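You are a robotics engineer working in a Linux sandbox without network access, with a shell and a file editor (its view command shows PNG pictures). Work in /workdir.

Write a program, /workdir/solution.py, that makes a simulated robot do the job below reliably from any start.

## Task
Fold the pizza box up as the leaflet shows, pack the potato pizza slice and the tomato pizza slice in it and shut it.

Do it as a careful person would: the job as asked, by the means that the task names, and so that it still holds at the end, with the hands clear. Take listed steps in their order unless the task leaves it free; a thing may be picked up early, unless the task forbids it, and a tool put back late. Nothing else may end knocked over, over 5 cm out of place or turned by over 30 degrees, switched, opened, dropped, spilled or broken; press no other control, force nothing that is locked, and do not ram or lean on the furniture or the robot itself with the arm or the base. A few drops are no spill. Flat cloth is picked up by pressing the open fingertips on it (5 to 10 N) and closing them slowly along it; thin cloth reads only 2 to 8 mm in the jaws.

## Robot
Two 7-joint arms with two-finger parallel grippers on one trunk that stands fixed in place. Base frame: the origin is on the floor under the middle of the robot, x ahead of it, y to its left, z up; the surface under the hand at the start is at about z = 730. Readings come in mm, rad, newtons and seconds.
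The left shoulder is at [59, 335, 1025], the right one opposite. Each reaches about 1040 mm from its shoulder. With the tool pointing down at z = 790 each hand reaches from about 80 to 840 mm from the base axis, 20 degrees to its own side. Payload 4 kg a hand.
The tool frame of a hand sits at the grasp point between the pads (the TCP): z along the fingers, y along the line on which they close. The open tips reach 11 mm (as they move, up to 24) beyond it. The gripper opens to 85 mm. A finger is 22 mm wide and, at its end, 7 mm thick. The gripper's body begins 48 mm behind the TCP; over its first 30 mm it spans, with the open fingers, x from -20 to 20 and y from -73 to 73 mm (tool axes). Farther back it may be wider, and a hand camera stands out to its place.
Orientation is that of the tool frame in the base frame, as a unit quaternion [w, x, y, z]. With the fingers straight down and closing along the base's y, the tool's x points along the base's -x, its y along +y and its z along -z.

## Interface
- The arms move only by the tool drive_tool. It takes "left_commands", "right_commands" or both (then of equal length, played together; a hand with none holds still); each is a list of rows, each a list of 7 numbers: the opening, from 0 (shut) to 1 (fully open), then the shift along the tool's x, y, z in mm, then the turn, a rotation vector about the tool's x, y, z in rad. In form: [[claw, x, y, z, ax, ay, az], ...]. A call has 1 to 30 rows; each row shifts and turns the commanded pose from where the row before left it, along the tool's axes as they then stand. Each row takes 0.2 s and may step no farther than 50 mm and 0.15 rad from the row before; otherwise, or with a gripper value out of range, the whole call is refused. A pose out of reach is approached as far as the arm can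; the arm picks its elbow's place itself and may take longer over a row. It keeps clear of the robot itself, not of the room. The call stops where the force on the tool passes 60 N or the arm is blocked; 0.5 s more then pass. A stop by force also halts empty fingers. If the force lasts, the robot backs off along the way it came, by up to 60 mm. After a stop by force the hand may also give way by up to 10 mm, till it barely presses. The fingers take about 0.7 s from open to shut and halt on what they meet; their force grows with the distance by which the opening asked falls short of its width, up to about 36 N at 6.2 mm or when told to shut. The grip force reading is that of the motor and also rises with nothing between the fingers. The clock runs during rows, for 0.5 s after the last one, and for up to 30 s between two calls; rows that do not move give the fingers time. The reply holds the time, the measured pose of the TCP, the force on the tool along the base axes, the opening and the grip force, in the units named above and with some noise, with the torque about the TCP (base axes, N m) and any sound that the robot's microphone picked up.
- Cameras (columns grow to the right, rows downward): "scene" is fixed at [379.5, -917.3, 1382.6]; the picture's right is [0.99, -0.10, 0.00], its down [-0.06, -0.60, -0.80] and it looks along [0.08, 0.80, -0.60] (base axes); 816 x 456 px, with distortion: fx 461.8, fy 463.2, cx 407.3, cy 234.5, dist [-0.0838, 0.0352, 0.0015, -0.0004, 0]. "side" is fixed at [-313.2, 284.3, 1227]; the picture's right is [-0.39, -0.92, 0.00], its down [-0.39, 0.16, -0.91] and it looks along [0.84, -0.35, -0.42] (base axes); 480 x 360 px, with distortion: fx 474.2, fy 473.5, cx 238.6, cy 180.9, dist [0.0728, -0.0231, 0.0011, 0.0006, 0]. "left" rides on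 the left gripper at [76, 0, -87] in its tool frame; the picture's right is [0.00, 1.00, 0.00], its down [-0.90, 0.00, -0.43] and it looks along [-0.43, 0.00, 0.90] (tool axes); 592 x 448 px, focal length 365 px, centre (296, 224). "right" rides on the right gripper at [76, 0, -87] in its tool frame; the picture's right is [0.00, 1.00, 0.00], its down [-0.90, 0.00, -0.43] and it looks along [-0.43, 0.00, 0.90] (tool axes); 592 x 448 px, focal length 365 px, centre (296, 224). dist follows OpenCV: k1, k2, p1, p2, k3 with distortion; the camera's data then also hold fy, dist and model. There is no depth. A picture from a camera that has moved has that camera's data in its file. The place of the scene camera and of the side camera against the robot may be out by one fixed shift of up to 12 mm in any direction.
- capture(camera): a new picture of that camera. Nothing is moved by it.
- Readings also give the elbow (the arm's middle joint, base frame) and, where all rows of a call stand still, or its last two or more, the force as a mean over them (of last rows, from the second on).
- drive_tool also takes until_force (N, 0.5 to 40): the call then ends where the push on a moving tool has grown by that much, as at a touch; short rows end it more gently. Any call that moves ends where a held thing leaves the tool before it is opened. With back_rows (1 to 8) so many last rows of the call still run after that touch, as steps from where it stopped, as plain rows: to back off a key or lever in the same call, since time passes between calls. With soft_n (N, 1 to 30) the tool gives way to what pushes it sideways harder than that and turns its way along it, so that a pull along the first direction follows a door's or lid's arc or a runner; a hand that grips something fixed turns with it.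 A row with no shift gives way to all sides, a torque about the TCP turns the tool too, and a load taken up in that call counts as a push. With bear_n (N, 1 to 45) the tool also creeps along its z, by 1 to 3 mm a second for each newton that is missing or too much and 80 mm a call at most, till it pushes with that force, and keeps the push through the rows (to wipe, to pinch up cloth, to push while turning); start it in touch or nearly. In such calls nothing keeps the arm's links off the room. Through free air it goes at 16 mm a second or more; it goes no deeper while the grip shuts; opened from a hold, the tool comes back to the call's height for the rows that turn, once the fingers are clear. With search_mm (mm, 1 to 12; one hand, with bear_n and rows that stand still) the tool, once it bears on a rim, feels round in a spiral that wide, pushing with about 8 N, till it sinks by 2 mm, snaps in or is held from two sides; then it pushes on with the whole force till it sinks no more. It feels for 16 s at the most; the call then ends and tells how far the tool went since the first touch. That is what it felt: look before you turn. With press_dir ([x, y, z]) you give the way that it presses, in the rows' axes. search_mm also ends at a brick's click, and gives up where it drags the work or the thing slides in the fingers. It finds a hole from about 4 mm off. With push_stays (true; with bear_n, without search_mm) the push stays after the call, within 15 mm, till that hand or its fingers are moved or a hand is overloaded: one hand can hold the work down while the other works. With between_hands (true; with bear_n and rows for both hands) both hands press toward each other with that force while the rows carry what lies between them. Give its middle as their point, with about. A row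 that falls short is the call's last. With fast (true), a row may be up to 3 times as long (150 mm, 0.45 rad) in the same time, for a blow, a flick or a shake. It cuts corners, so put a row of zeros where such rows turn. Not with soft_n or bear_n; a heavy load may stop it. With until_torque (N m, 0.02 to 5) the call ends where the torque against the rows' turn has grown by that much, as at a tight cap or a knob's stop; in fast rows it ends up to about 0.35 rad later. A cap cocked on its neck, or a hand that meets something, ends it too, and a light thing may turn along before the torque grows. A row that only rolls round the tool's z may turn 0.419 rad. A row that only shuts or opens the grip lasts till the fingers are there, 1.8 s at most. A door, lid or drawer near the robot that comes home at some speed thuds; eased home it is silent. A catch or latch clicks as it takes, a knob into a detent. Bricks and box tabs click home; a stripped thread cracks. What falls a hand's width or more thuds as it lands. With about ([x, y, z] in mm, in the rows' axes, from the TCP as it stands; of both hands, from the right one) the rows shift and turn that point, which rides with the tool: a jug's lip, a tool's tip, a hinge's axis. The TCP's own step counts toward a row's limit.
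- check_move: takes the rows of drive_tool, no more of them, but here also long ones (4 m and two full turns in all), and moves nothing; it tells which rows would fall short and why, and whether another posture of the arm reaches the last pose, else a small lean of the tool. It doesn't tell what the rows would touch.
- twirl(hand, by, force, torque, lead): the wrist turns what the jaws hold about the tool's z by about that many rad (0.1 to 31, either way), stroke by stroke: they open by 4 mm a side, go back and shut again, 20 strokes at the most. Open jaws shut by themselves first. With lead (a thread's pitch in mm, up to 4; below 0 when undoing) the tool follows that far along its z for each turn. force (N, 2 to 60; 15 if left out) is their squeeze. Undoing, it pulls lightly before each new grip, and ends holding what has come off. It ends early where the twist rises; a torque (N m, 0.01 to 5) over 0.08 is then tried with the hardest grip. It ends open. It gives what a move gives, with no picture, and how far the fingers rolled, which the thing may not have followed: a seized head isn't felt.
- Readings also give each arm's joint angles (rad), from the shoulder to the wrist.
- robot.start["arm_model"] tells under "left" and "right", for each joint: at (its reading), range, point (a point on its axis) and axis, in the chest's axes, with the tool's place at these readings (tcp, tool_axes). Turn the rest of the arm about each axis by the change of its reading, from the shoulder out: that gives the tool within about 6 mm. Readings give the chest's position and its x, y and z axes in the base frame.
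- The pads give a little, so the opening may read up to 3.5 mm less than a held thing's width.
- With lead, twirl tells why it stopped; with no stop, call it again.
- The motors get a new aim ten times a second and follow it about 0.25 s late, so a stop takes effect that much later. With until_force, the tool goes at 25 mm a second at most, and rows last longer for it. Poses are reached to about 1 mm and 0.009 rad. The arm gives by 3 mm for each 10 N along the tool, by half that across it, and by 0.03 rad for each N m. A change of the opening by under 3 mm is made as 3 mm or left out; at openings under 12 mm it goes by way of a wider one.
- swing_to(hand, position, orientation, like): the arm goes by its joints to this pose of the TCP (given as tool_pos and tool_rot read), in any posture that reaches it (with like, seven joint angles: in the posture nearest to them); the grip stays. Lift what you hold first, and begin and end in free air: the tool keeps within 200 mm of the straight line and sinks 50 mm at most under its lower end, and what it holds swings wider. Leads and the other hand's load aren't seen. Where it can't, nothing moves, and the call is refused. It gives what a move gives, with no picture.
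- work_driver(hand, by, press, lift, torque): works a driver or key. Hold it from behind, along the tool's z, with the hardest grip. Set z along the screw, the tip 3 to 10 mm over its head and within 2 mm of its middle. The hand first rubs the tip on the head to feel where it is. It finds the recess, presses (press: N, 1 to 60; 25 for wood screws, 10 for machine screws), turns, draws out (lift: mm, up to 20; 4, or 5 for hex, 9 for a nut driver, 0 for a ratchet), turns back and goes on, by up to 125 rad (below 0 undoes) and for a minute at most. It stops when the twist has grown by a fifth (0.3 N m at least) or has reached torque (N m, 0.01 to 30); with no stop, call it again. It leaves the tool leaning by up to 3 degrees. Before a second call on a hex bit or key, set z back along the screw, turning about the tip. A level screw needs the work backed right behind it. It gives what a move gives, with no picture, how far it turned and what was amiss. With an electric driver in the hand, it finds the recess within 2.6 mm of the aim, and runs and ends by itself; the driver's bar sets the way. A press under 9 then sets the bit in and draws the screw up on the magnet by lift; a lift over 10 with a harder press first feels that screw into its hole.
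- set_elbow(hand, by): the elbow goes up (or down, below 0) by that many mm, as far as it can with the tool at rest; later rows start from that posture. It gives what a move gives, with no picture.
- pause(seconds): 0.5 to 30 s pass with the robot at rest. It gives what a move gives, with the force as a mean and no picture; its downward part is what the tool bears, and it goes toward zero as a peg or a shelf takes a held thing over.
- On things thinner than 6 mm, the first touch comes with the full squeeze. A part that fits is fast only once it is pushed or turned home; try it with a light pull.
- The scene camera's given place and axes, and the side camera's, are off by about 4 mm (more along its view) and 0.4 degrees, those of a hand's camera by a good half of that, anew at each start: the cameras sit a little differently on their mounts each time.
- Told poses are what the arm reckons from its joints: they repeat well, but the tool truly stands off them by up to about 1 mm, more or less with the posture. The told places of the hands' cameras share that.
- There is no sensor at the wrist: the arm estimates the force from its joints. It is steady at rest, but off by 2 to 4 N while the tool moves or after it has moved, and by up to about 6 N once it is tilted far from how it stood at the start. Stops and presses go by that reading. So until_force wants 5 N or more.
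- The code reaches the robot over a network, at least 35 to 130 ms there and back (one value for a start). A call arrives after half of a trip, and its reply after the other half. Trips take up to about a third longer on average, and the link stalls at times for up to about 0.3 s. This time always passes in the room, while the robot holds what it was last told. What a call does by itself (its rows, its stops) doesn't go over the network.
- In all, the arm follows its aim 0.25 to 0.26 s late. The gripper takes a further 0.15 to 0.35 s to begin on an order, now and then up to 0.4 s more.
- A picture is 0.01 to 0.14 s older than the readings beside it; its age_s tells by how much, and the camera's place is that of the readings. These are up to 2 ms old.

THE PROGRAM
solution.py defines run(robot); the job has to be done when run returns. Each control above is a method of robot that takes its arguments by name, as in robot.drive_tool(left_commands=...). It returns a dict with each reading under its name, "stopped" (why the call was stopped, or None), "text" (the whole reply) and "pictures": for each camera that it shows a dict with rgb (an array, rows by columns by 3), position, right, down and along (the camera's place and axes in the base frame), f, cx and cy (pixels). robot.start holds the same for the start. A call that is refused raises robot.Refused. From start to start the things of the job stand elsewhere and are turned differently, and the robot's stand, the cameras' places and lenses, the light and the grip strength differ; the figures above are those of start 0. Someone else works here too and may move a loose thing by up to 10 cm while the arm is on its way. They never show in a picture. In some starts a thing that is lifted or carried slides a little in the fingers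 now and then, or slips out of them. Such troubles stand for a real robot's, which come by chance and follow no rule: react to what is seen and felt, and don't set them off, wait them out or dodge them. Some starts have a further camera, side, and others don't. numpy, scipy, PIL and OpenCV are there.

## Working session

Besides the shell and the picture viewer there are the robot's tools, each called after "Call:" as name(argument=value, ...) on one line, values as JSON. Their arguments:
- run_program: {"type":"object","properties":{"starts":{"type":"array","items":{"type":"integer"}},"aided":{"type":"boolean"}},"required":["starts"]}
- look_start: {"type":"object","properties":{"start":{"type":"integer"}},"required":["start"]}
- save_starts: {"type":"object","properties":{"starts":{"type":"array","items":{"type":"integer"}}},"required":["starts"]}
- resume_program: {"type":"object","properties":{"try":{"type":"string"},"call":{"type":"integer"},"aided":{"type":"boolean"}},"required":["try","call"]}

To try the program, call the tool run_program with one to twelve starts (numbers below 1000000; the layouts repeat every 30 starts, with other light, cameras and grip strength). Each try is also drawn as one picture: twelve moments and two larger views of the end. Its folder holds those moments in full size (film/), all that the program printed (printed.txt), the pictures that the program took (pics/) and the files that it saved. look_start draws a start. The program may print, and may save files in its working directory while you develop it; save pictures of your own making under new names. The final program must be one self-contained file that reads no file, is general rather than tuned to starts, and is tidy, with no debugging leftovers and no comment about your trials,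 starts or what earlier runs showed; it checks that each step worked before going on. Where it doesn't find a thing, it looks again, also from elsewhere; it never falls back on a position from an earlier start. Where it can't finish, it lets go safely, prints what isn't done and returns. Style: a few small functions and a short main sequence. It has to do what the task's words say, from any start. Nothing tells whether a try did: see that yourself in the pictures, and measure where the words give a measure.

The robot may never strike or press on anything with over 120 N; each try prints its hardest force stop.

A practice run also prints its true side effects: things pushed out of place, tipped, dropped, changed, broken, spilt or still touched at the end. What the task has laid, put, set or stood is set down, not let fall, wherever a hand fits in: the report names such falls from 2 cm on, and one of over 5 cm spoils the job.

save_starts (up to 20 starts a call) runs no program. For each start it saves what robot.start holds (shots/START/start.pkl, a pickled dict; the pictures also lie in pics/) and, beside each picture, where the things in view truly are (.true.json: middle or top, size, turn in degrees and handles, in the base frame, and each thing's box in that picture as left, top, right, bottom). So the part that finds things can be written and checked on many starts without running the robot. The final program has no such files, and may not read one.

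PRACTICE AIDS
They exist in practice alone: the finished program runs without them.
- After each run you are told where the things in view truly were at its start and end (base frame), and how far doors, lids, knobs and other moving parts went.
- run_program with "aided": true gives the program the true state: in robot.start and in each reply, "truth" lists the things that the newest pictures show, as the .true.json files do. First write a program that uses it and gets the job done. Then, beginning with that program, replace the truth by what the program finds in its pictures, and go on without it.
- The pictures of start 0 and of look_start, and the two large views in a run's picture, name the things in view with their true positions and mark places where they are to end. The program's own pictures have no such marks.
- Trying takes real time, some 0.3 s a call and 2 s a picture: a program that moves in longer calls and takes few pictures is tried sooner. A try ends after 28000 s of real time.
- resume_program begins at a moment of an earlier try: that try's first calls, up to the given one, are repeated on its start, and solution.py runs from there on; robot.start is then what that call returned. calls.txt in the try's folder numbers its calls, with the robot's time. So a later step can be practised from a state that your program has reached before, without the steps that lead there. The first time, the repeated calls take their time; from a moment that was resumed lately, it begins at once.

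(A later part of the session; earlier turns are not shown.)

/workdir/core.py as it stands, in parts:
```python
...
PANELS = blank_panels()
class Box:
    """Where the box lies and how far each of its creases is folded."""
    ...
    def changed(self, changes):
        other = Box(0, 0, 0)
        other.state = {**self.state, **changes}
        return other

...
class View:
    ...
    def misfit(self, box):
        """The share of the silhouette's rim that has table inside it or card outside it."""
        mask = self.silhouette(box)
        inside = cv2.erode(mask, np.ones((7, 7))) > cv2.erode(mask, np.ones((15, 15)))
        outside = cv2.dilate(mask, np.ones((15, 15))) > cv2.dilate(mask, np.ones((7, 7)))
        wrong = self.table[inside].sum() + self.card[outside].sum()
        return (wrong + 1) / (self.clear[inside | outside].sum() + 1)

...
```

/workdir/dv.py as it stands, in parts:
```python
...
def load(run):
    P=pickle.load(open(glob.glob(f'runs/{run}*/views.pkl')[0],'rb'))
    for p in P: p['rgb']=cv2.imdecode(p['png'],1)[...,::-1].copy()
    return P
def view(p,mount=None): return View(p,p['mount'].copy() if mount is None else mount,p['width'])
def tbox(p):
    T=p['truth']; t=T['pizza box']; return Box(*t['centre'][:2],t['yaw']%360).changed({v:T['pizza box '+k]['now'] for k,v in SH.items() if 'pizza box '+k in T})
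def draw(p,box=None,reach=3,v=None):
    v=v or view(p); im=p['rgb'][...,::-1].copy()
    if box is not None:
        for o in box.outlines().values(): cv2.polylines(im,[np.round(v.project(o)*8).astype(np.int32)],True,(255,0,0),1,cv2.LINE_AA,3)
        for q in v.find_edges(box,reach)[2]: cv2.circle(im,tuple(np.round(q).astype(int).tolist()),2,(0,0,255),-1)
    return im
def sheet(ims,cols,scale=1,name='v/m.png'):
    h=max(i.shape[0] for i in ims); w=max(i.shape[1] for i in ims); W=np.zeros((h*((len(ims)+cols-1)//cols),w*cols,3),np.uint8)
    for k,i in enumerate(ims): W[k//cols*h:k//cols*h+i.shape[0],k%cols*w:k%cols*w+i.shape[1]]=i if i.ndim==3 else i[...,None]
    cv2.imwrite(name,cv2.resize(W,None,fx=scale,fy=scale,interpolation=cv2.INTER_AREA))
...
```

```bash
cd /workdir && echo 33; sed -n '/call 178/,$p' runs/056_start33/log.txt | cut -c1-230; echo 44; sed -n '/call 260/,$p' runs/056_start44/log.txt | cut -c1-200
```

```text
33
== inspect call 178 pic 36 real 688 at 432,-173,180 sup 111 err -0,-0,-0 :: front=91/90 top=85/81 inner=95/98 s+=89/89 e++=86/85 e+-=84/90 s-=90/89 e-+=86/85 e--=86/90 j7 -2.2 -1.6
[349] raise_bac:10 R(1,378,201) | -0,-0,-0
[351] anchor:8 L(1,24,12) | -0,-0,-0
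[352] anchor:9 L(-1,25,9) e(-1,0,7) F(3,-3,12) | -1,1,-0
   press left F(-6,7,27)
[356] raise_bac:13 R(2,378,5) | -1,2,-0
[358] pry:5 R(-2,369,1) e(-2,5,2) F(3,7,6) | -1,2,-0
[359] pry:6 R(-1,369,2) e(-1,5,-0) F(1,7,1) | -1,2,-0
[364] pry:8 R(-1,311,147) e(-1,3,1) F(1,3,4) | -2,2,-0 lid=43 flap=3
[365] raise_bac:15 R(-0,393,89) | -2,2,-0 lid=11
[369] raise_bac:16 R(-0,340,42) w85.1 | -2,2,-0
[374] raise_bac:18 R(-0,305,102) w3.3 | -2,2,-0 back=6 lid=24 flap=10
[382] raise_bac:21 R(-1,14,222) e(-1,3,-3) F(2,6,-13) w3.3 | -3,4,-0 e-+=90 e++=90 back=90 flap=-9
[386] raise_bac:22 R(-1,192,216) w80.5 | -3,4,-0 e++=88 back=43 lid=17 flap=-1
[387] raise_bac:24 R(-1,234,275) w80.5 | -3,4,-0 back=39
[390] go_to_vie:10 L(2,-113,198) e(2,-3,-2) F(-0,-0,0) R(-1,200,371) | -2,1,-0
== inspect call 196 pic 38 real 784 at 433,-174,180 sup 84 err -1,0,-0 :: front=92/90 top=85/81 inner=95/98 back=37/38 lid=17/15 s+=89/89 e++=86/88 e+-=84/90 s-=89/89 e-+=86/88 e--=86/90 j7 -2.2 -1.5
[400] fold_wing:11 R(-128,230,168) w79.9 | -1,0,-0
[402] anchor:8 L(-0,-1,12) | -1,0,-0
[404] anchor:9 L(-1,1,9) e(-1,1,7) F(1,-5,14) | -1,1,-0
   press left F(-2,5,18)
[408] fold_wing:13 R(-112,210,141) w2.6 | -1,1,-0
[416] fold_wing:15 R(-57,198,152) e(-0,1,2) F(-3,3,2) w3.6 | -1,3,-0 lid=10 w-=144 flap=-38
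[420] fold_wing:16 R(-82,185,159) w30.0 | -1,3,-0 w-=82 flap=-18
[422] fold_wing:17 R(-83,212,266) w30.0 | -1,3,-0
[427] go_to_vie:10 L(1,-112,200) R(-1,200,370) | -1,2,-0
[429] sweeps:5 L(0,-112,307) | -1,2,-0
[430] sweeps:5 R(-1,200,370) | -1,2,-0
[458] sweeps:15 L(-39,-343,326) R(-36,176,326) | -1,2,-0
[462] sweeps:15 L(-38,-343,326) R(-36,176,326) | -1,2,-0
[465] sweeps:15 L(-39,-344,326) R(-36,177,326) | -1,2,-0
[469] sweeps:15 L(-39,-344,326) R(-36,177,326) | -1,2,-0
[497] sweeps:15 L(-38,-263,325) R(-36,96,326) | -1,2,-0
[501] sweeps:15 L(-38,-263,325) R(-36,96,326) | -1,2,-0
[504] sweeps:15 L(-38,-264,326) R(-36,96,326) | -1,2,-0
[508] sweeps:15 L(-38,-263,325) R(-36,97,326) | -1,2,-0
[539] sweeps:15 L(-39,-413,326) R(-35,246,326) | -1,2,-0
[542] sweeps:15 L(-39,-414,326) R(-36,247,327) | -1,2,-0
[546] sweeps:15 L(-39,-414,326) R(-34,246,324) | -1,2,-0
[549] sweeps:15 L(-39,-413,326) R(-35,247,326) | -1,2,-0
[554] back_off:8 L(-39,-414,386) | -1,2,-0
[556] back_off:8 R(-36,246,386) | -1,2,-0
END s-=89 s+=89 e--=90 e+-=90 e-+=88 e++=88 front=90 top=81 inner=98 back=38 lid=12 w-=82 w+=0 flap=-18
44
== find pic 54 call 260 0.64 tom at 452,-257,28,84 err -1,0,1,-1
[566] lower_lid:4 L(0,-114,37) w39.9 R(-0,277,109) | 1,-0,0
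[566] lower_lid:7 L(1,-104,37) w39.9 R(1,264,125) | 1,-0,0
[574] lower_lid:9 R(-2,53,95) e(-2,7,16) F(4,13,41) | 1,-1,0 e-+=94 e++=94 top=88 back=91 lid=41
[578] lower_lid:11 R(-0,69,60) e(-0,1,2) F(0,-1,2) w80.9 | 0,-1,0 e-+=98 e++=98 w-=80 w+=80
[579] lower_lid:13 R(0,68,56) w79.2 | 0,-1,0
[581] tuck_flap:12 L(-0,-135,101) w39.9 | 1,-8,0 e-+=96 e++=96
[585] tuck_flap:13 L(1,-77,105) w39.9 | 1,-53,0 e-+=89 e++=89 back=84 lid=27
[587] tuck_flap:16 L(0,-81,90) w39.9 R(0,65,52) w74.9 | 1,-53,0 back=86
[588] tuck_flap:16 L(1,-84,79) w39.9 R(0,65,50) w71.6 | 1,-53,0
[589] tuck_flap:16 L(0,-87,67) w39.9 R(0,64,48) w71.6 | 1,-64,0 back=82
[590] tuck_flap:16 L(0,-86,59) w39.9 R(0,64,47) w71.6 | 1,-74,0 back=76 lid=25
[591] tuck_flap:16 L(1,-87,56) w39.9 R(0,63,45) w68.6 | 1,-74,0
[592] tuck_flap:16 L(0,-87,56) w39.9 R(1,63,44) w68.6 | 1,-75,0 back=78
[594] tuck_flap:17 L(1,-135,110) w39.9 | 1,-75,0
[596] shut_lid:5 L(-0,-64,75) w39.9 | 1,-76,0
[598] shut_lid:6 L(-1,-65,51) w39.9 | 1,-76,0
[600] shut_lid:8 R(1,86,133) w80.5 | 2,-83,0 back=64 lid=23
[602] shut_lid:9 L(-0,-65,126) w39.9 | 2,-83,0
[605] go_to_vie:10 L(0,-110,199) R(0,199,370) | 2,-83,0 lid=18
[608] sweeps:5 L(0,-111,306) | 2,-83,0
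[609] sweeps:5 R(0,199,370) | 2,-83,0
[637] sweeps:15 L(-13,-425,326) R(-62,92,326) | 2,-83,0 back=43
[640] sweeps:15 L(-13,-425,326) R(-62,91,326) | 2,-83,0
[643] sweeps:15 L(-13,-425,326) R(-62,92,326) | 2,-83,0
[647] sweeps:15 L(-13,-425,326) R(-62,92,326) | 2,-83,0
== survey call 298 pic 64 real 1247 at 488,306,90 sup 177 err -476,64,85 :: front=91/89 top=85/87 inner=95/92 back=28/43 lid=16/18 flap=59/58 s+=89/89 w+=82/79 e++=86/88 e+-=85/90 s-=90/89 w-=83/79 e-
   ! right hand OOR: row 13 (row 13: joint 6, 7 at its end ; short by 10.0 mm and 0.017 rad)
   ! left hand OOR: row 2 (row 2: the arm would meet the other arm; short by 0.0 mm and 0.14 rad)
   ! left hand OOR: row 1 (row 1: the arm would meet the other arm; short by 0.0 mm and 0.14 rad)
[657] go_to_vie:10 L(0,-110,201) J7 -3.06 R(-193,148,357) J7 -3.06 | -476,64,85
[659] sweeps:5 L(1,-110,306) J7 -3.06 | -476,64,85
[660] sweeps:5 R(-193,148,357) J7 -3.06 | -476,64,85
[695] sweeps:15 L(-135,18,326) R(-656,17,326) | -476,64,85
[698] sweeps:15 L(-137,17,327) R(-656,17,327) | -476,64,85
[702] sweeps:15 L(-136,17,327) R(-656,17,327) | -476,64,85
[705] sweeps:15 L(-136,17,326) R(-656,17,325) | -476,64,85
== survey call 320 pic 74 real 1331 at 481,306,90 sup 178 err -476,57,85 :: front=91/89 top=85/87 inner=95/92 back=28/43 lid=16/18 flap=59/58 s+=89/89 w+=82/79 e++=86/88 e+-=85/90 s-=90/89 w-=83/79 e-
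[709] back_off:8 L(-136,11,386) | -476,57,85
[711] back_off:8 R(-655,10,385) | -476,57,85
END s-=89 s+=89 e--=90 e+-=90 e-+=88 e++=88 front=89 top=87 inner=92 back=43 lid=18 w-=79 w+=79 flap=58
```

```bash
cd /workdir && echo 35; sed -n '/call 125/,/sweeps:15/p' runs/056_start35/log.txt | cut -c1-200; echo 55; sed -n '/call 123/,/call 153/p' runs/056_start55/log.txt | cut -c1-150
```

```text
35
== inspect call 125 pic 30 real 507 at 448,-259,170 sup 130 err -0,-0,0 :: inner=78/77 s+=70/69 e++=86/90 e+-=86/88 s-=70/69 e-+=86/88 e--=86/87 j7 -2.1 -1.6
[253] raise_fro:5 L(0,-161,53) w60.8 | -0,-0,0
[255] anchor:8 R(0,34,14) | -0,-0,0
[256] anchor:9 R(0,34,8) e(1,-1,6) F(3,1,13) | -0,-0,0
   press right F(-5,-1,26)
[259] raise_fro:9 L(-0,-136,25) w60.8 | -0,-0,0
[260] raise_fro:10 L(-1,-125,25) e(-1,-3,-0) F(0,-6,1) w61.6 | -0,-0,0 inner=80
[263] raise_fro:11 L(-1,-114,55) w66.0 | -0,-0,0 front=29 inner=89
[266] raise_fro:13 L(-1,-85,61) w42.0 g0.3 | -0,-0,0 front=82 inner=71
[268] roll_inne:10 L(-1,-77,60) e(-1,4,7) F(-0,1,9) w38.8 | -0,-0,0 e--=101 e+-=101 front=89
[270] roll_inne:11 R(2,37,14) e(2,1,2) F(-1,1,-1) | -0,-0,0 inner=74
[272] roll_inne:12 R(2,91,70) e(2,1,2) F(2,2,-0) w85.2 | -0,-0,0 s-=71 s+=71 inner=77
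[274] roll_inne:13 R(-1,90,36) e(-1,0,4) F(0,1,9) w69.2 | -0,1,0 s-=92 s+=92 e--=89 e+-=89 front=83 inner=91
[277] roll_inne:15 L(-1,-83,29) e(-1,4,5) F(-2,2,6) w18.4 | -0,-0,0 front=91 top=14 inner=140
[280] seat_tabs:8 L(-3,-83,22) e(-3,1,8) F(-1,-2,10) w22.4 | -1,-1,0 top=17
[285] seat_tabs:9 L(-1,-91,10) e(-1,-3,2) F(1,-5,5) w10.4 | -1,-3,0 e-+=86 e++=87 top=53 inner=124
[289] seat_tabs:11 R(-50,-87,69) | -1,-0,0 top=58 inner=121
[291] seat_tabs:12 L(-1,-88,9) w11.2 | -1,-0,0 top=54
[293] seat_tabs:15 R(-49,-86,57) e(1,1,3) F(3,3,7) | -1,-0,0 top=56
[294] seat_tabs:15 R(-49,-87,57) e(1,0,9) F(5,4,17) | -1,-0,0
   ! stopped in row 3 (left hand): the held thing left the tool
[299] seat_tabs:15 R(-50,-87,55) e(-0,-0,11) F(7,7,26) | -2,-1,0 tilt1 s-=88 s+=88 top=70 inner=109
[300] seat_tabs:15 R(-51,-87,55) e(-1,-0,15) F(9,8,34) | -2,-1,0 tilt1
[301] seat_tabs:15 R(-51,-88,55) e(-1,-1,19) F(11,8,41) | -2,-1,0 tilt1
[302] seat_tabs:18 L(1,-86,10) w40.4 g0.1 | -3,-1,0 tilt3 back=-2
[306] seat_tabs:19 R(-20,59,149) | -2,-12,0 s-=86 s+=86 front=87 top=44 inner=92 back=0
[307] seat_tabs:20 L(0,-87,100) w42.0 g3.3 | -1,-16,0 tilt10 top=42 back=-2
[315] go_to_vie:10 L(0,-110,200) w9.2 R(-1,130,200) | 88,-108,-90 tilt10 front=90 top=60 inner=120
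[317] sweeps:5 L(-1,-110,306) w9.2 | 87,-108,-90 tilt10
[319] sweeps:5 R(-1,129,306) | 87,-108,-90 tilt10
[348] sweeps:15 L(54,-426,326) w9.2 R(-38,85,326) | 33,-341,10 tilt10 lid=-3
55
== inspect call 123 pic 28 real 521 at 430,-195,172 sup 137 err -0,0,-0 :: inner=79/80 s+=70/69 e++=86/88 e+-=86/90 s-=70/70 e-+=86/88 e--=86/87 j7 -2
[256] raise_fro:5 L(1,-162,52) w60.1 | -0,0,-0
[258] anchor:8 R(2,37,11) e(2,2,-2) F(1,-1,2) | -0,0,-0
[259] anchor:9 R(1,36,8) e(1,1,6) F(5,2,20) | -0,0,-0
   press right F(-5,-0,24)
[262] raise_fro:9 L(0,-135,25) w60.1 | -0,0,-0
[263] raise_fro:10 L(0,-126,26) e(0,-3,1) F(1,-8,2) w60.8 | -0,0,-0 inner=88
[266] raise_fro:11 L(-0,-114,55) w65.5 | -0,0,-0 front=28 inner=94
[269] raise_fro:13 L(-1,-86,61) w42.5 g1.9 | -0,0,-0 e--=93 e+-=93 front=82 inner=78
   ! stopped in row 6 (left hand): the held thing left the tool
[272] roll_inne:10 L(-0,-77,58) e(-0,4,5) F(1,-1,8) w37.1 | -0,0,-0 e--=104 e+-=105 front=90
[274] roll_inne:11 R(2,35,16) e(2,-1,4) F(3,-0,2) | -0,0,-0 s-=72 s+=71
[276] roll_inne:12 R(1,90,72) e(1,0,4) F(2,0,2) w85.0 | -0,0,-0
[278] roll_inne:13 R(-1,89,36) e(-1,-1,4) F(3,-3,10) w68.2 | -0,0,-0 s-=92 s+=92 e--=90 e+-=90 front=84 inner=92
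[281] roll_inne:15 L(-1,-84,29) e(-1,4,5) F(0,3,10) w17.9 | -0,0,-0 front=91 top=13 inner=140
[284] seat_tabs:8 L(-3,-82,22) e(-3,1,8) F(-0,-4,16) w21.8 | -0,0,-0 top=18 inner=138
[290] seat_tabs:9 L(-1,-88,10) w9.4 | -0,0,-0 top=55 inner=124
[293] seat_tabs:11 R(-50,-88,67) | -0,1,-0 tilt1 top=58 inner=122
[295] seat_tabs:12 L(-1,-88,8) w10.9 | -0,0,-0 top=56
[297] seat_tabs:15 R(-50,-87,57) e(0,0,3) F(4,1,9) | -0,0,-0
[299] seat_tabs:15 R(-50,-88,57) e(-0,-1,9) F(4,1,18) | -0,0,-0 s-=88 s+=88 top=59 inner=112
[300] seat_tabs:15 R(-50,-87,56) e(0,-0,12) F(6,2,25) | -0,0,-0 tilt1 top=62 inner=117
   ! heard: click, click
[301] seat_tabs:15 R(-50,-87,54) e(-0,0,14) F(6,3,30) | -0,0,-0 tilt1 top=80 inner=100
[303] seat_tabs:18 L(-0,-87,9) w40.6 g0.1 | -0,0,-0 tilt1
[306] seat_tabs:19 R(-20,61,151) | -0,0,-0
[307] seat_tabs:20 L(-0,-88,100) w40.2 g0.1 | -0,0,-0
[316] go_to_vie:10 L(0,-109,200) R(-1,129,200) | -0,0,-0
== inspect call 153 pic 30 real 656 at 431,-195,172 sup 108 err 1,0,0 :: front=91/90 top=85/79 inner=95/100 s+=89/89 e++=86/87 e+-=86/90 s-=90/89 e-+=
```

```bash
cd /workdir && echo 42; sed -n '7,36p' runs/056_start42/log.txt | cut -c1-150; grep -h 'fold_wing:1[56]' runs/05[26]*/log.txt | sed 's/.*|//' | tr '\n' ';'; grep 'call 258' runs/056_start44/log.txt; python3 - <<'E'
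from dv import *
for r in ('056_start44','056_start55','052_start2','052_start11'):
    P=load(r); p=[p for p in P if p['by']=='from_near'][-1]; t=tbox(p); print(r,{k:round(t[k],1) for k in PANELS})
E
```

```text
42
== survey call 16 pic 8 real 35 at 425,-173,175 sup 327 err -0,-3,-1 :: j7 -1.9 -1.6
== slices 1.51 pot at 444,90,34,189 err 1,-0,-2,0 0.54 tom at 436,178,34,183 err -3,2,-2,-1
[27] slide:9 L(-0,-33,13) e(-0,2,3) F(1,-1,-0) R(-44,215,7) | -0,-3,-1
[28] slide:10 L(-1,-35,6) e(-1,0,6) F(3,-1,8) R(-45,216,3) e(0,1,6) F(3,0,13) | -0,-3,-1
[31] slide:12 L(-16,50,6) e(-2,-1,6) F(1,-4,9) R(-62,299,3) e(-2,-2,6) F(-1,-7,11) | -14,70,0
[32] slide:13 L(-15,52,6) e(-4,-1,6) F(-0,-3,6) R(-62,301,4) e(-3,-2,6) F(-2,-7,11) | -13,72,0
[34] slide:15 L(-14,50,92) R(-61,301,90) | -13,72,0
[36] go_to_vie:10 L(-13,-23,200) R(-15,217,200) | -13,72,0
== inspect call 24 pic 10 real 75 at 429,-243,175 sup 122 err -2,3,0 :: j7 -2.3 -1.6
[38] slide:9 L(0,-36,10) R(-46,215,8) | -2,3,0
[40] slide:10 L(-1,-35,6) e(-1,0,6) F(3,-3,8) R(-45,214,3) e(0,-1,6) F(-2,-3,12) | -2,3,0
[41] slide:12 L(-4,-19,6) e(-2,-1,6) F(3,-5,7) R(-49,228,3) e(-0,-3,6) F(-0,-5,11) | -5,15,0
[42] slide:13 L(-4,-17,6) e(-3,-0,6) F(0,-2,5) R(-49,231,3) e(-1,-4,6) F(-0,-7,11) | -4,17,0
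[43] slide:15 L(-1,-18,93) R(-47,231,90) | -4,17,0
[45] go_to_vie:10 L(-2,-93,201) R(-2,147,200) | -4,17,0
[46] sweeps:5 L(-3,-94,306) | -4,17,0
[48] sweeps:5 R(-3,147,307) | -4,17,0
[76] sweeps:15 L(-3,-415,326) R(-51,102,326) | -4,17,0
[80] sweeps:15 L(-3,-415,326) R(-50,103,326) | -4,17,0
[83] sweeps:15 L(-3,-415,326) R(-50,102,327) | -4,17,0
[86] sweeps:15 L(-4,-416,325) R(-50,103,325) | -4,17,0
== survey call 48 pic 20 real 160 at 432,-264,175 sup 268 err 0,-3,-0 :: j7 -1.9 -1.6
[91] go_to_vie:10 L(-0,-110,201) R(-1,131,200) | 0,-3,-0
== inspect call 51 pic 22 real 169 at 430,-258,175 sup 126 err -2,2,0 :: j7 -2.3 -1.6
[98] calibrate:4 L(-0,-140,191) R(0,170,190) | -2,2,0
[101] calibrate:4 L(1,-139,189) R(1,170,190) | -2,2,0
[104] calibrate:4 L(-0,-142,190) R(-0,170,190) | -2,2,0
== calibrate call 60 pic 28 real 190 at 432,-261,175 sup 458 err -0,0,0 :: j7 -2.3 -1.4
[106] anchor:8 R(1,26,13) | -0,0,0
[108] anchor:9 R(0,25,9) e(0,-0,7) F(4,2,16) | -0,0,0
 1,2,-1 lid=9 w-=144 flap=-30; 1,2,-1 lid=14 w-=82 flap=-14; -1,1,-0 w+=144 flap=-24; -1,1,-0 w+=82 flap=-14; 0,1,0 lid=9 w-=143 flap=-22; 0,1,0 lid=14 w-=81 flap=-9; -1,1,-1 w+=143 flap=-23; -2,2,-1 w+=82 flap=-10; -1,3,-0 lid=10 w-=144 flap=-38; -1,3,-0 w-=82 flap=-18; 0,3,-1 lid=11 w-=145 flap=-37; 0,3,-1 w-=83 flap=-18; -1,2,-0 lid=13 w-=143 flap=-22; 0,2,-0 w-=82 flap=-10; -1,3,0 w+=143 flap=-22; -1,4,0 w+=82 flap=-10; -1,2,-0 lid=14 w-=144 flap=-24; -1,2,-0 w-=82 flap=-10; -1,2,-0 w+=144 flap=-29; -1,2,-0 w+=82 flap=-14;== inspect call 258 pic 53 real 1089 at 417,-253,175 sup 185 err 1,-0,0 :: front=91/89 top=85/89 inner=95/90 back=28/28 lid=16/15 flap=59/59 s+=89/89 w+=82/82 e++=86/88 e+-=85/90 s-=90/89 w-=83/82 e-+=86/87 e--=86/90 j7 -2.2 -1.4
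056_start44 {'floor': 0.0, 'front': 89.4, 'top': 88.7, 'inner': 90.5, 'back': 28.0, 'lid': 15.0, 'flap': 58.6, ('side', 1): 89.1, ('wing', 1): 81.7, ('ear', 1, 1): 88.5, ('ear', 1, -1): 89.6, ('side', -1): 89.1, ('wing', -1): 81.9, ('ear', -1, 1): 87.4, ('ear', -1, -1): 89.6}
056_start55 {'floor': 0.0, 'front': 89.5, 'top': 78.7, 'inner': 100.3, 'back': 28.0, 'lid': 14.9, 'flap': 59.1, ('side', 1): 88.6, ('wing', 1): 82.1, ('ear', 1, 1): 87.9, ('ear', 1, -1): 89.6, ('side', -1): 88.6, ('wing', -1): 82.2, ('ear', -1, 1): 88.3, ('ear', -1, -1): 89.6}
052_start2 {'floor': 0.0, 'front': 89.4, 'top': 84.4, 'inner': 94.8, 'back': 27.8, 'lid': 14.9, 'flap': 58.8, ('side', 1): 88.9, ('wing', 1): 81.7, ('ear', 1, 1): 86.9, ('ear', 1, -1): 89.6, ('side', -1): 88.9, ('wing', -1): 81.3, ('ear', -1, 1): 88.5, ('ear', -1, -1): 89.6}
052_start11 {'floor': 0.0, 'front': 89.5, 'top': 80.2, 'inner': 98.8, 'back': 27.3, 'lid': 14.7, 'flap': 59.5, ('side', 1): 88.7, ('wing', 1): 82.1, ('ear', 1, 1): 87.1, ('ear', 1, -1): 89.6, ('side', -1): 88.7, ('wing', -1): 82.2, ('ear', -1, 1): 88.3, ('ear', -1, -1): 89.6}
```

```bash
cd /workdir && python3 - <<'E'
from dv import *
ims=[]
for r,ii in (('056_start42',(10,11)),('056_start33',(38,39)),('056_start44',(54,55))):
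    P=load(r); vs=[view(P[i]) for i in ii]; b=Box(0,0,0).changed(P[ii[0]]['box']); t=tbox(P[ii[0]])
    print(r,[P[i]['by'] for i in ii],'true misfit',[round(float(v.misfit(t)),3) for v in vs])
    for i,v in zip(ii,vs):
        im=draw(P[i],t,v=v); ims.append(im)
        m=np.zeros_like(im); m[...,1]=v.table*200; m[...,2]=v.card*255; ims.append(m)
sheet(ims,4,0.63)
E
```

```text
056_start42 ['inspect', 'inspect'] true misfit [0.003, 0.024]
056_start33 ['inspect', 'inspect'] true misfit [0.0, 0.039]
056_start44 ['inspect', 'inspect'] true misfit [0.001, 0.549]
```

View /workdir/v/m.png

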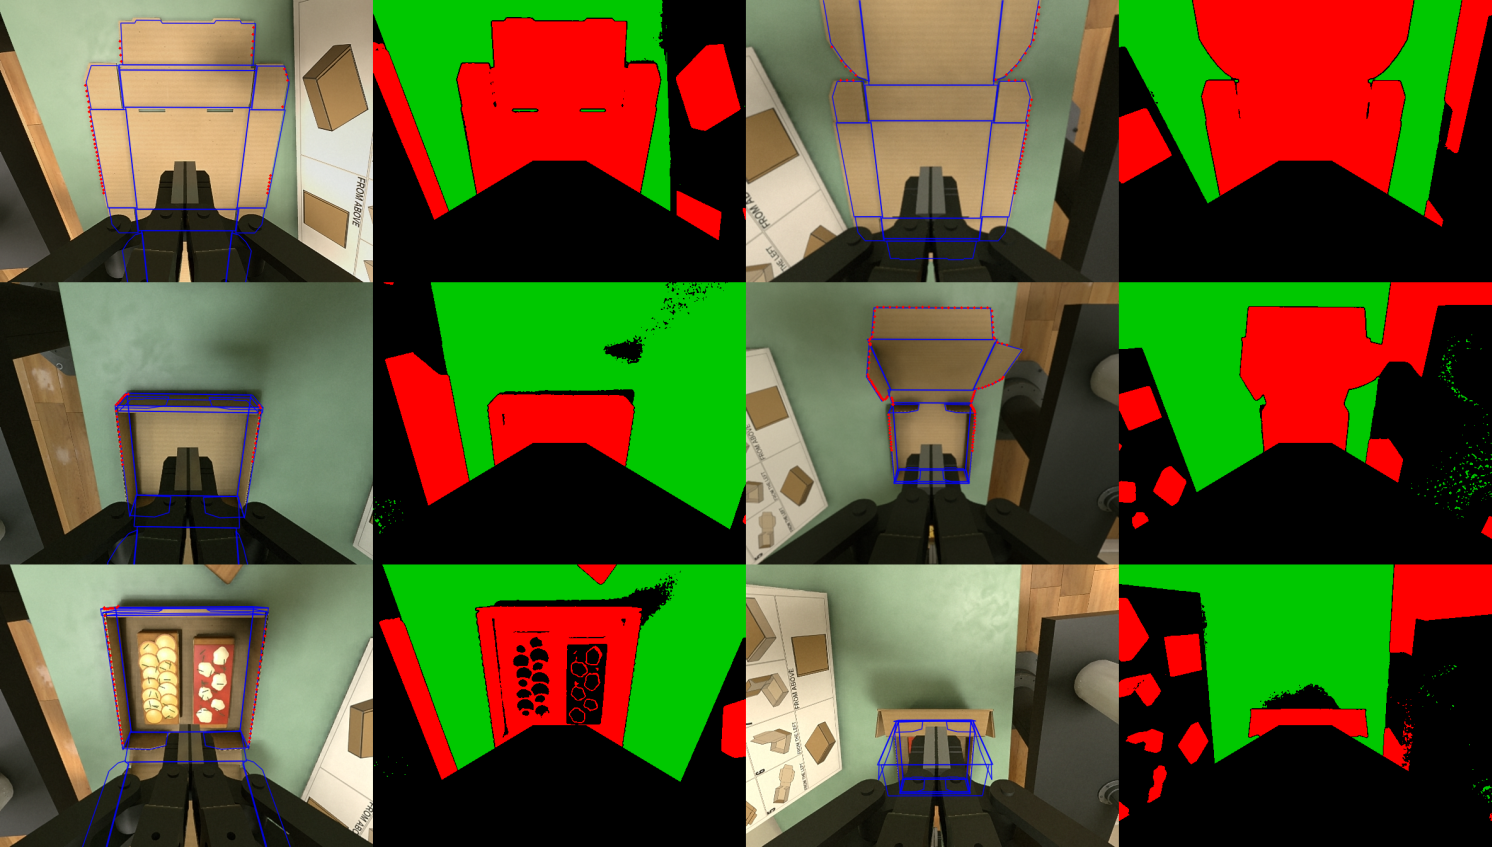

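```bash
cd /workdir && wc -l src/* && cat src/a_base.py src/b_vision.py
```

```text
  155 src/a_base.py
  221 src/b_vision.py
  152 src/c2_look.py
  113 src/c_motion.py
  311 src/d_steps.py
  203 src/e_slices.py
   98 src/f_main.py
 1253 total
"""Fold the pizza box, pack both slices and shut it.

Lengths are in mm and angles in degrees. The box frame lies on the table under the
middle of the box's floor: y points from the front wall to the lid, z points up.
"""
import re
from contextlib import suppress
from functools import partial
from itertools import chain

import cv2
import numpy as np
from scipy.spatial.transform import Rotation

TABLE = 730.0
L, R = "left", "right"
END = {L: -1, R: 1}  # the end of the box, as a sign of its y, at which each hand works
OTHER = {L: R, R: L}
X, Y, Z = np.eye(3)


class Trouble(Exception):
    """A step did not work and could not be put right."""


class Blocked(Trouble):
    """A move was stopped on its way."""


# ---------------------------------------------------------------- geometry

def vec(*values):
    return np.array(values, float)


def cs(angle):
    return vec(np.cos(np.radians(angle)), np.sin(np.radians(angle)))


def turn(axis, angle):
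    return Rotation.from_rotvec(np.radians(angle) * np.asarray(axis, float)).as_matrix()


def wrap(angle, period=360.0):
    return (angle + period / 2) % period - period / 2


def pointing(z, x):
    """Tool axes with the fingers along z and the camera's side toward x."""
    z = z / np.linalg.norm(z)
    y = np.cross(z, x)
    y /= np.linalg.norm(y)
    return np.column_stack([np.cross(y, z), y, z])


def upright(azimuth, to_y=0.0, to_x=0.0):
    """Fingers down with the camera toward azimuth, then the wrist leant toward +y and +x."""
    return turn(Y, to_x) @ turn(X, -to_y) @ pointing(-Z, vec(*cs(azimuth), 0))


def azimuth_of(axes):
    """The azimuth of tool axes, once they are set upright by the shortest turn."""
    return np.degrees(np.arctan2(axes[1, 0] + axes[0, 1], axes[0, 0] - axes[1, 1]))


def leant(hand, angle=0.0):
    """Fingers down, with camera and wrist toward the hand's own end of the box."""
    return upright(90 * END[hand], END[hand] * angle)


def tip_reach(width):
    """How far the fingertips stand beyond the TCP at this opening."""
    return np.sqrt(57.5 ** 2 - (width / 2 - 5.7) ** 2) - 33.7


# ---------------------------------------------------------------- the box's model

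CARD = 2.6


def both_halves(half):
    return half + [(-x, y) for x, y in reversed(half)]


def blank_panels():
    """name: (parent, a point of the crease, outward direction, outline), all in the flat blank."""
    panels = {
        "floor": (None, (0, 0), (1, 0), both_halves([(86.5, -91.5), (86.5, 91.5)])),
        "front": ("floor", (0, -91.5), (0, -1), both_halves([(88.5, -91.5), (88.5, -141.5)])),
        "top": ("front", (0, -141.5), (0, -1), both_halves([(88.5, -141.5), (88.5, -148)])),
        "inner": ("top", (0, -148), (0, -1), both_halves(
            [(84, -148), (80.7, -195.8), (64, -195.8), (62, -198.8), (33, -198.8), (31, -195.8)])),
        "back": ("floor", (0, 91.5), (0, 1), both_halves([(88.5, 91.5), (88.5, 142)])),
        "lid": ("back", (0, 142), (0, 1), both_halves([(83, 142), (83, 315)])),
        "flap": ("lid", (0, 315), (0, 1), both_halves([(77.7, 315), (65.6, 357)])),
    }
    for sx in (1, -1):
        def mirrored(outline, sy=1):
            return [(sx * x, sy * y) for x, y in outline]
        panels["side", sx] = ("floor", (sx * 86.5, 0), (sx, 0), mirrored(
            [(86.5, -88.3), (136.5, -88.3), (136.5, 88.3), (86.5, 88.3)]))
        panels["wing", sx] = ("lid", (sx * 82, 0), (sx, 0), mirrored(
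            [(82, 147), (96, 152.5), (111, 170), (124, 194), (124, 292), (82, 309)]))
        for sy in (1, -1):
            panels["ear", sx, sy] = (("side", sx), (0, sy * 88.3), (0, sy), mirrored(
                [(89.7, 88.3), (134.7, 88.3), (134.7, 126), (124.5, 147), (89.7, 147)], sy))
    return panels


PANELS = blank_panels()


class Box:
    """Where the box lies and how far each of its creases is folded."""

    def __init__(self, x, y, yaw):
        self.state = {"x": x, "y": y, "yaw": yaw, **dict.fromkeys(PANELS, 0.0)}

    def __getitem__(self, key):
        return self.state[key]

    def changed(self, changes):
        other = Box(0, 0, 0)
        other.state = {**self.state, **changes}
        return other

    def moved(self, x, y, yaw):
        return self.changed({"x": x, "y": y, "yaw": yaw})

    def place(self):
        return vec(self["x"], self["y"], self["yaw"])

    def frame(self):
        return vec(self["x"], self["y"], TABLE), turn(Z, self["yaw"])

    def at(self, tip, axes, width=0.0, offset=(0, 0, 0)):
        """The waypoint that puts the fingertips, shifted by offset (tool axes), at a box point."""
        origin, frame = self.frame()
        axes = frame @ axes
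        return origin + frame @ vec(*tip) - axes @ (vec(*offset) + tip_reach(width) * Z), axes, width

    def placements(self):
        """For each panel the (shift, rotation) that takes its flat points into the base frame."""
        origin, axes = self.frame()
        placed = {None: (origin + CARD / 2 * Z, axes)}
        for name, (parent, point, outward, _) in PANELS.items():
            shift, axes = placed[parent]
            folded = axes @ turn(np.cross(vec(*outward, 0), Z), self[name])
            placed[name] = (shift + (axes - folded) @ vec(*point, 0), folded)
        return placed

    def outlines(self):
        placed = self.placements()
        return {name: placed[name][0] + np.array(panel[3]) @ placed[name][1][:, :2].T
                for name, panel in PANELS.items()}


# ---------------------------------------------------------------- vision

def edge_samples(spacing=7.0):
    """Points along all panels' edges: panel number, flat point and flat direction of the edge."""
    rows = []
    for number, panel in enumerate(PANELS.values()):
        outline = np.array(panel[3], float)
        for a, b in zip(outline, np.roll(outline, -1, axis=0)):
            length = np.linalg.norm(b - a)
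            count = int(length // spacing)
            for t in (np.arange(count) + 0.5) / max(count, 1):
                rows.append((number, *(a + t * (b - a)), *((b - a) / length)))
    rows = np.array(rows)
    return rows[:, 0].astype(int), rows[:, 1:3], rows[:, 3:]


EDGE_PANEL, EDGE_POINT, EDGE_ALONG = edge_samples()


def edge_points(box):
    """The edge samples in the base frame, with their edges' directions and panels' normals."""
    placed = box.placements()
    shift = np.array([placed[name][0] for name in PANELS])[EDGE_PANEL]
    axes = np.array([placed[name][1] for name in PANELS])[EDGE_PANEL]
    return (shift + np.einsum("nij,nj->ni", axes[:, :, :2], EDGE_POINT),
            np.einsum("nij,nj->ni", axes[:, :, :2], EDGE_ALONG), axes[:, :, 2])


def sample(image, pixels):
    pixels = pixels.astype(np.float32)
    return cv2.remap(image, pixels[..., 0], pixels[..., 1], cv2.INTER_LINEAR)


class View:
    """A picture from a hand's camera, its pixels sorted into table and card by their colour."""

    def __init__(self, picture, mount, opening):
        self.mount = mount
        self.position = np.array(picture["position"], float)
        self.axes = np.column_stack([picture[key] for key in ("right", "down", "along")])
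        self.focal, self.centre = picture["f"], vec(picture["cx"], picture["cy"]) - 0.5
        rgb = cv2.GaussianBlur(picture["rgb"].astype(np.float32), (0, 0), 0.8) + 1
        rows, columns = np.indices(rgb.shape[:2])
        across = np.abs(columns - self.centre[0])
        beside = np.maximum(0, across - 42 - 1.6 * opening)
        self.clear = ((rows < self.centre[1] + 0.085 * self.focal + 0.6 * beside)
                      | (across < 1.2 * opening - 10))
        lit = self.clear & (rgb.max(axis=2) > 35)
        red, blue = np.log(rgb[..., 0] / rgb[..., 1]), np.log(rgb[..., 2] / rgb[..., 1])
        green = lit & (red < -0.04) & (blue < -0.08)
        self.red = (red - (np.median(red[green]) if green.any() else -0.14)) / 0.335
        self.blue = blue - (np.median(blue[green]) if green.any() else -0.23)
        slope = np.hypot(*np.gradient(np.log(rgb[..., 1])))
        self.green, self.shade = rgb[..., 1], np.log(rgb[..., 2] + 10)
        self.contrast = cv2.dilate(np.minimum(slope / 0.06, 1) * self.clear, np.ones((3, 3)))
        self.table = (lit & (self.red < 0.28) & (np.abs(self.blue) < 0.13)).astype(np.float32)
        self.card = (lit & (self.red > 0.7) & (self.red < 1.9)).astype(np.float32)

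    def camera(self, mount=None):
        """The camera's place and axes; mount holds its own shift and turn and its arm's offset."""
        mount = self.mount if mount is None else mount
        return (self.position + self.axes @ mount[:3] + vec(*mount[6:], 0),
                self.axes @ turn(mount[3:6], 1))

    def project(self, points, mount=None):
        position, axes = self.camera(mount)
        local = (points - position) @ axes
        return self.centre + self.focal * local[..., :2] / np.maximum(local[..., 2:], 5)

    def silhouette(self, box):
        mask = np.zeros(self.clear.shape, np.uint8)
        for outline in box.outlines().values():
            cv2.fillPoly(mask, [np.round(self.project(outline) * 8).astype(np.int32)], 1, shift=3)
        return mask

    def score(self, box):
        """Card less table under the box's silhouette, and a bonus for edges that lie on contrasts."""
        return (np.sum((self.card - self.table)[self.silhouette(box) > 0])
                + 25 * sample(self.contrast, self.project(edge_points(box)[0])[None]).sum())

    def misfit(self, box):
        """The share of the silhouette's rim that has table inside it or card outside it."""
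        mask = self.silhouette(box)
        inside = cv2.erode(mask, np.ones((7, 7))) > cv2.erode(mask, np.ones((15, 15)))
        outside = cv2.dilate(mask, np.ones((15, 15))) > cv2.dilate(mask, np.ones((7, 7)))
        wrong = self.table[inside].sum() + self.card[outside].sum()
        return (wrong + 1) / (self.clear[inside | outside].sum() + 1)

    def find_edges(self, box, reach):
        """For the silhouette's samples: numbers, outward normals and where card meets table."""
        points, along, normal = edge_points(box)
        pixels = self.project(points)
        out = (self.project(points + along) - pixels) @ [[0, 1], [-1, 0]]
        out /= np.linalg.norm(out, axis=1, keepdims=True) + 1e-9
        mask = self.silhouette(box).astype(np.float32)
        steps = vec(-5, -2.5, 2.5, 5)[:, None, None]
        covered = sample(mask, pixels + steps * out) > 0.2
        before, after = covered[:2].any(axis=0), covered[2:].any(axis=0)
        out[after] *= -1
        index = np.flatnonzero(before != after)
        if not len(index):
            return index, out[index], pixels[index]
        pixels, out = pixels[index], out[index]
        skin = np.abs(np.sum((self.project(points + normal * CARD / 2)[index] - pixels) * out, 1))
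        pixels = pixels + skin[:, None] * out
        offsets = np.arange(-reach - 3, reach + 4.0)
        line = pixels[:, None] + offsets[:, None] * out[:, None]
        red, card, table = (sample(image, line) for image in (self.red, self.card, self.table))
        inner, outer = red[:, 3:-4], red[:, 4:-3]
        crossing = (inner >= 0.5) & (outer < 0.5) & (card[:, 1:-6] > 0.5) & (table[:, 6:-1] > 0.5)
        place = offsets[3:-4] + (inner - 0.5) / np.maximum(inner - outer, 1e-6)
        place = np.where(crossing, place, np.inf)
        place = place[np.arange(len(index)), np.abs(place).argmin(axis=1)]
        found = np.isfinite(place)
        place = (place - skin)[found]
        return index[found], out[found], pixels[found] + place[:, None] * out[found]


def fit_box(box, views, spread, reaches=(20, 12, 8, 5, 3, 3), calibrate=False):
    """Fit the named parts of the box's state to its silhouettes in the views.

    spread tells for each of them how far off it may be. With calibrate, the cameras' mounts
    are fitted too. Returns the box and the number of edge samples that agree with it.
    """
    keys = list(spread)
    mounts = list({id(view.mount): view.mount for view in views}.values()) if calibrate else []
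    scale = vec(*spread.values(), *[2.3, 2.3, 2.3, 0.25, 0.25, 0.25, 1.2, 1.2] * len(mounts))
    prior = vec(*[box[key] for key in keys], *[0] * 8 * len(mounts))
    values = np.concatenate([prior[:len(keys)], *mounts])

    def unpack(values):
        fitted = values[len(keys):].reshape(-1, 8)
        return box.changed(dict(zip(keys, values))), {id(m): f for m, f in zip(mounts, fitted)}

    def misses(values):
        trial, fitted = unpack(values)
        points = edge_points(trial)[0]
        return np.concatenate([
            np.sum((view.project(points[index], fitted.get(id(view.mount))) - edge) * out, axis=1)
            for view, (index, out, edge) in zip(views, edges)])

    for reach in reaches:
        edges = [view.find_edges(unpack(values)[0], reach) for view in views]
        miss = misses(values)
        slope = np.column_stack([(misses(values + 0.01 * step) - miss) / 0.01
                                 for step in np.diag(scale)])
        change = np.zeros(len(values))
        for _ in range(6):
            weight = 0.3 / (1 + ((miss + slope @ change) / (0.25 * reach)) ** 2)
            change = -np.linalg.solve(slope.T * weight @ slope + np.eye(len(values)),
                                      slope.T * weight @ miss + (values - prior) / scale)
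        values = values + change * scale
        for mount in mounts:
            mount[:] = unpack(values)[1][id(mount)]
    return unpack(values)[0], int(np.sum(np.abs(misses(values)) < 1.5))


def best_fit(box, views, guesses):
    """Fit the box from each guess at its folds and keep the fit that explains the views best."""
    def fitted(guess):
        trial = box.changed(guess)
        folds = {name: 6 for name in PANELS if trial[name] or name in guess}
        return fit_box(trial, views, {"x": 6, "y": 6, "yaw": 3, **folds})[0]

    def merit(trial):
        return edge_points(trial)[0][:, 2].min() > TABLE - 10, sum(view.score(trial) for view in views)

    return max(map(fitted, guesses), key=merit)


CELL = 4.0
MAP_CORNER = vec(100, -900)
MAP_SIZE = (250, 400)


def map_cells(points):
    """Base-frame points as (column, row) of the table's map."""
    return ((points[..., :2] - MAP_CORNER) / CELL)[..., ::-1]


def table_map(views):
    """The table from above: where any view shows bare table, and where the views show card."""
    rows, columns = np.indices(MAP_SIZE) * CELL
    points = np.dstack([rows + MAP_CORNER[0], columns + MAP_CORNER[1], np.full(MAP_SIZE, TABLE)])
    table, card, seen = np.zeros((3, *MAP_SIZE), np.float32)
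    for view in views:
        pixels = view.project(points)
        table += sample(view.table, pixels) > 0.9
        card += sample(view.card, pixels)
        seen += sample(view.clear.astype(np.float32), pixels)
    bare = cv2.morphologyEx((table > 0).astype(np.uint8), cv2.MORPH_OPEN, np.ones((2, 2)))
    return bare, card / np.maximum(seen, 1) * (1 - bare)


def footprint(box, margin=0.0):
    """The cells of the table's map that the low parts of the box cover."""
    mask = np.zeros(MAP_SIZE, np.uint8)
    for outline in box.outlines().values():
        if outline[:, 2].max() < TABLE + 70:
            cv2.fillPoly(mask, [np.round(map_cells(outline) * 8).astype(np.int32)], 1, shift=3)
    return cv2.distanceTransform(1 - mask, cv2.DIST_L2, 3) * CELL <= margin


def find_box(box, views):
    """Search the whole table for the box, folded as far as it is known to be."""
    bare, card = table_map(views)
    half = 100
    middle = MAP_CORNER + half * CELL
    best = (0.0, box)
    for yaw in range(0, 360, 4):
        trial = box.moved(*middle, yaw)
        inside, near = (footprint(trial, margin)[:2 * half + 1, :2 * half + 1].astype(np.float32)
                        for margin in (0, 24))
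        score = (cv2.filter2D(card - 2.0 * bare, -1, inside / inside.sum())
                 + cv2.filter2D(bare.astype(np.float32), -1, (near - inside) / (near - inside).sum()))
        row, column = np.unravel_index(score.argmax(), MAP_SIZE)
        if score.max() > best[0]:
            best = (score.max(), box.moved(*(MAP_CORNER + CELL * vec(row, column)), yaw))
    return fit_box(best[1], views, {"x": 10, "y": 10, "yaw": 5})
```

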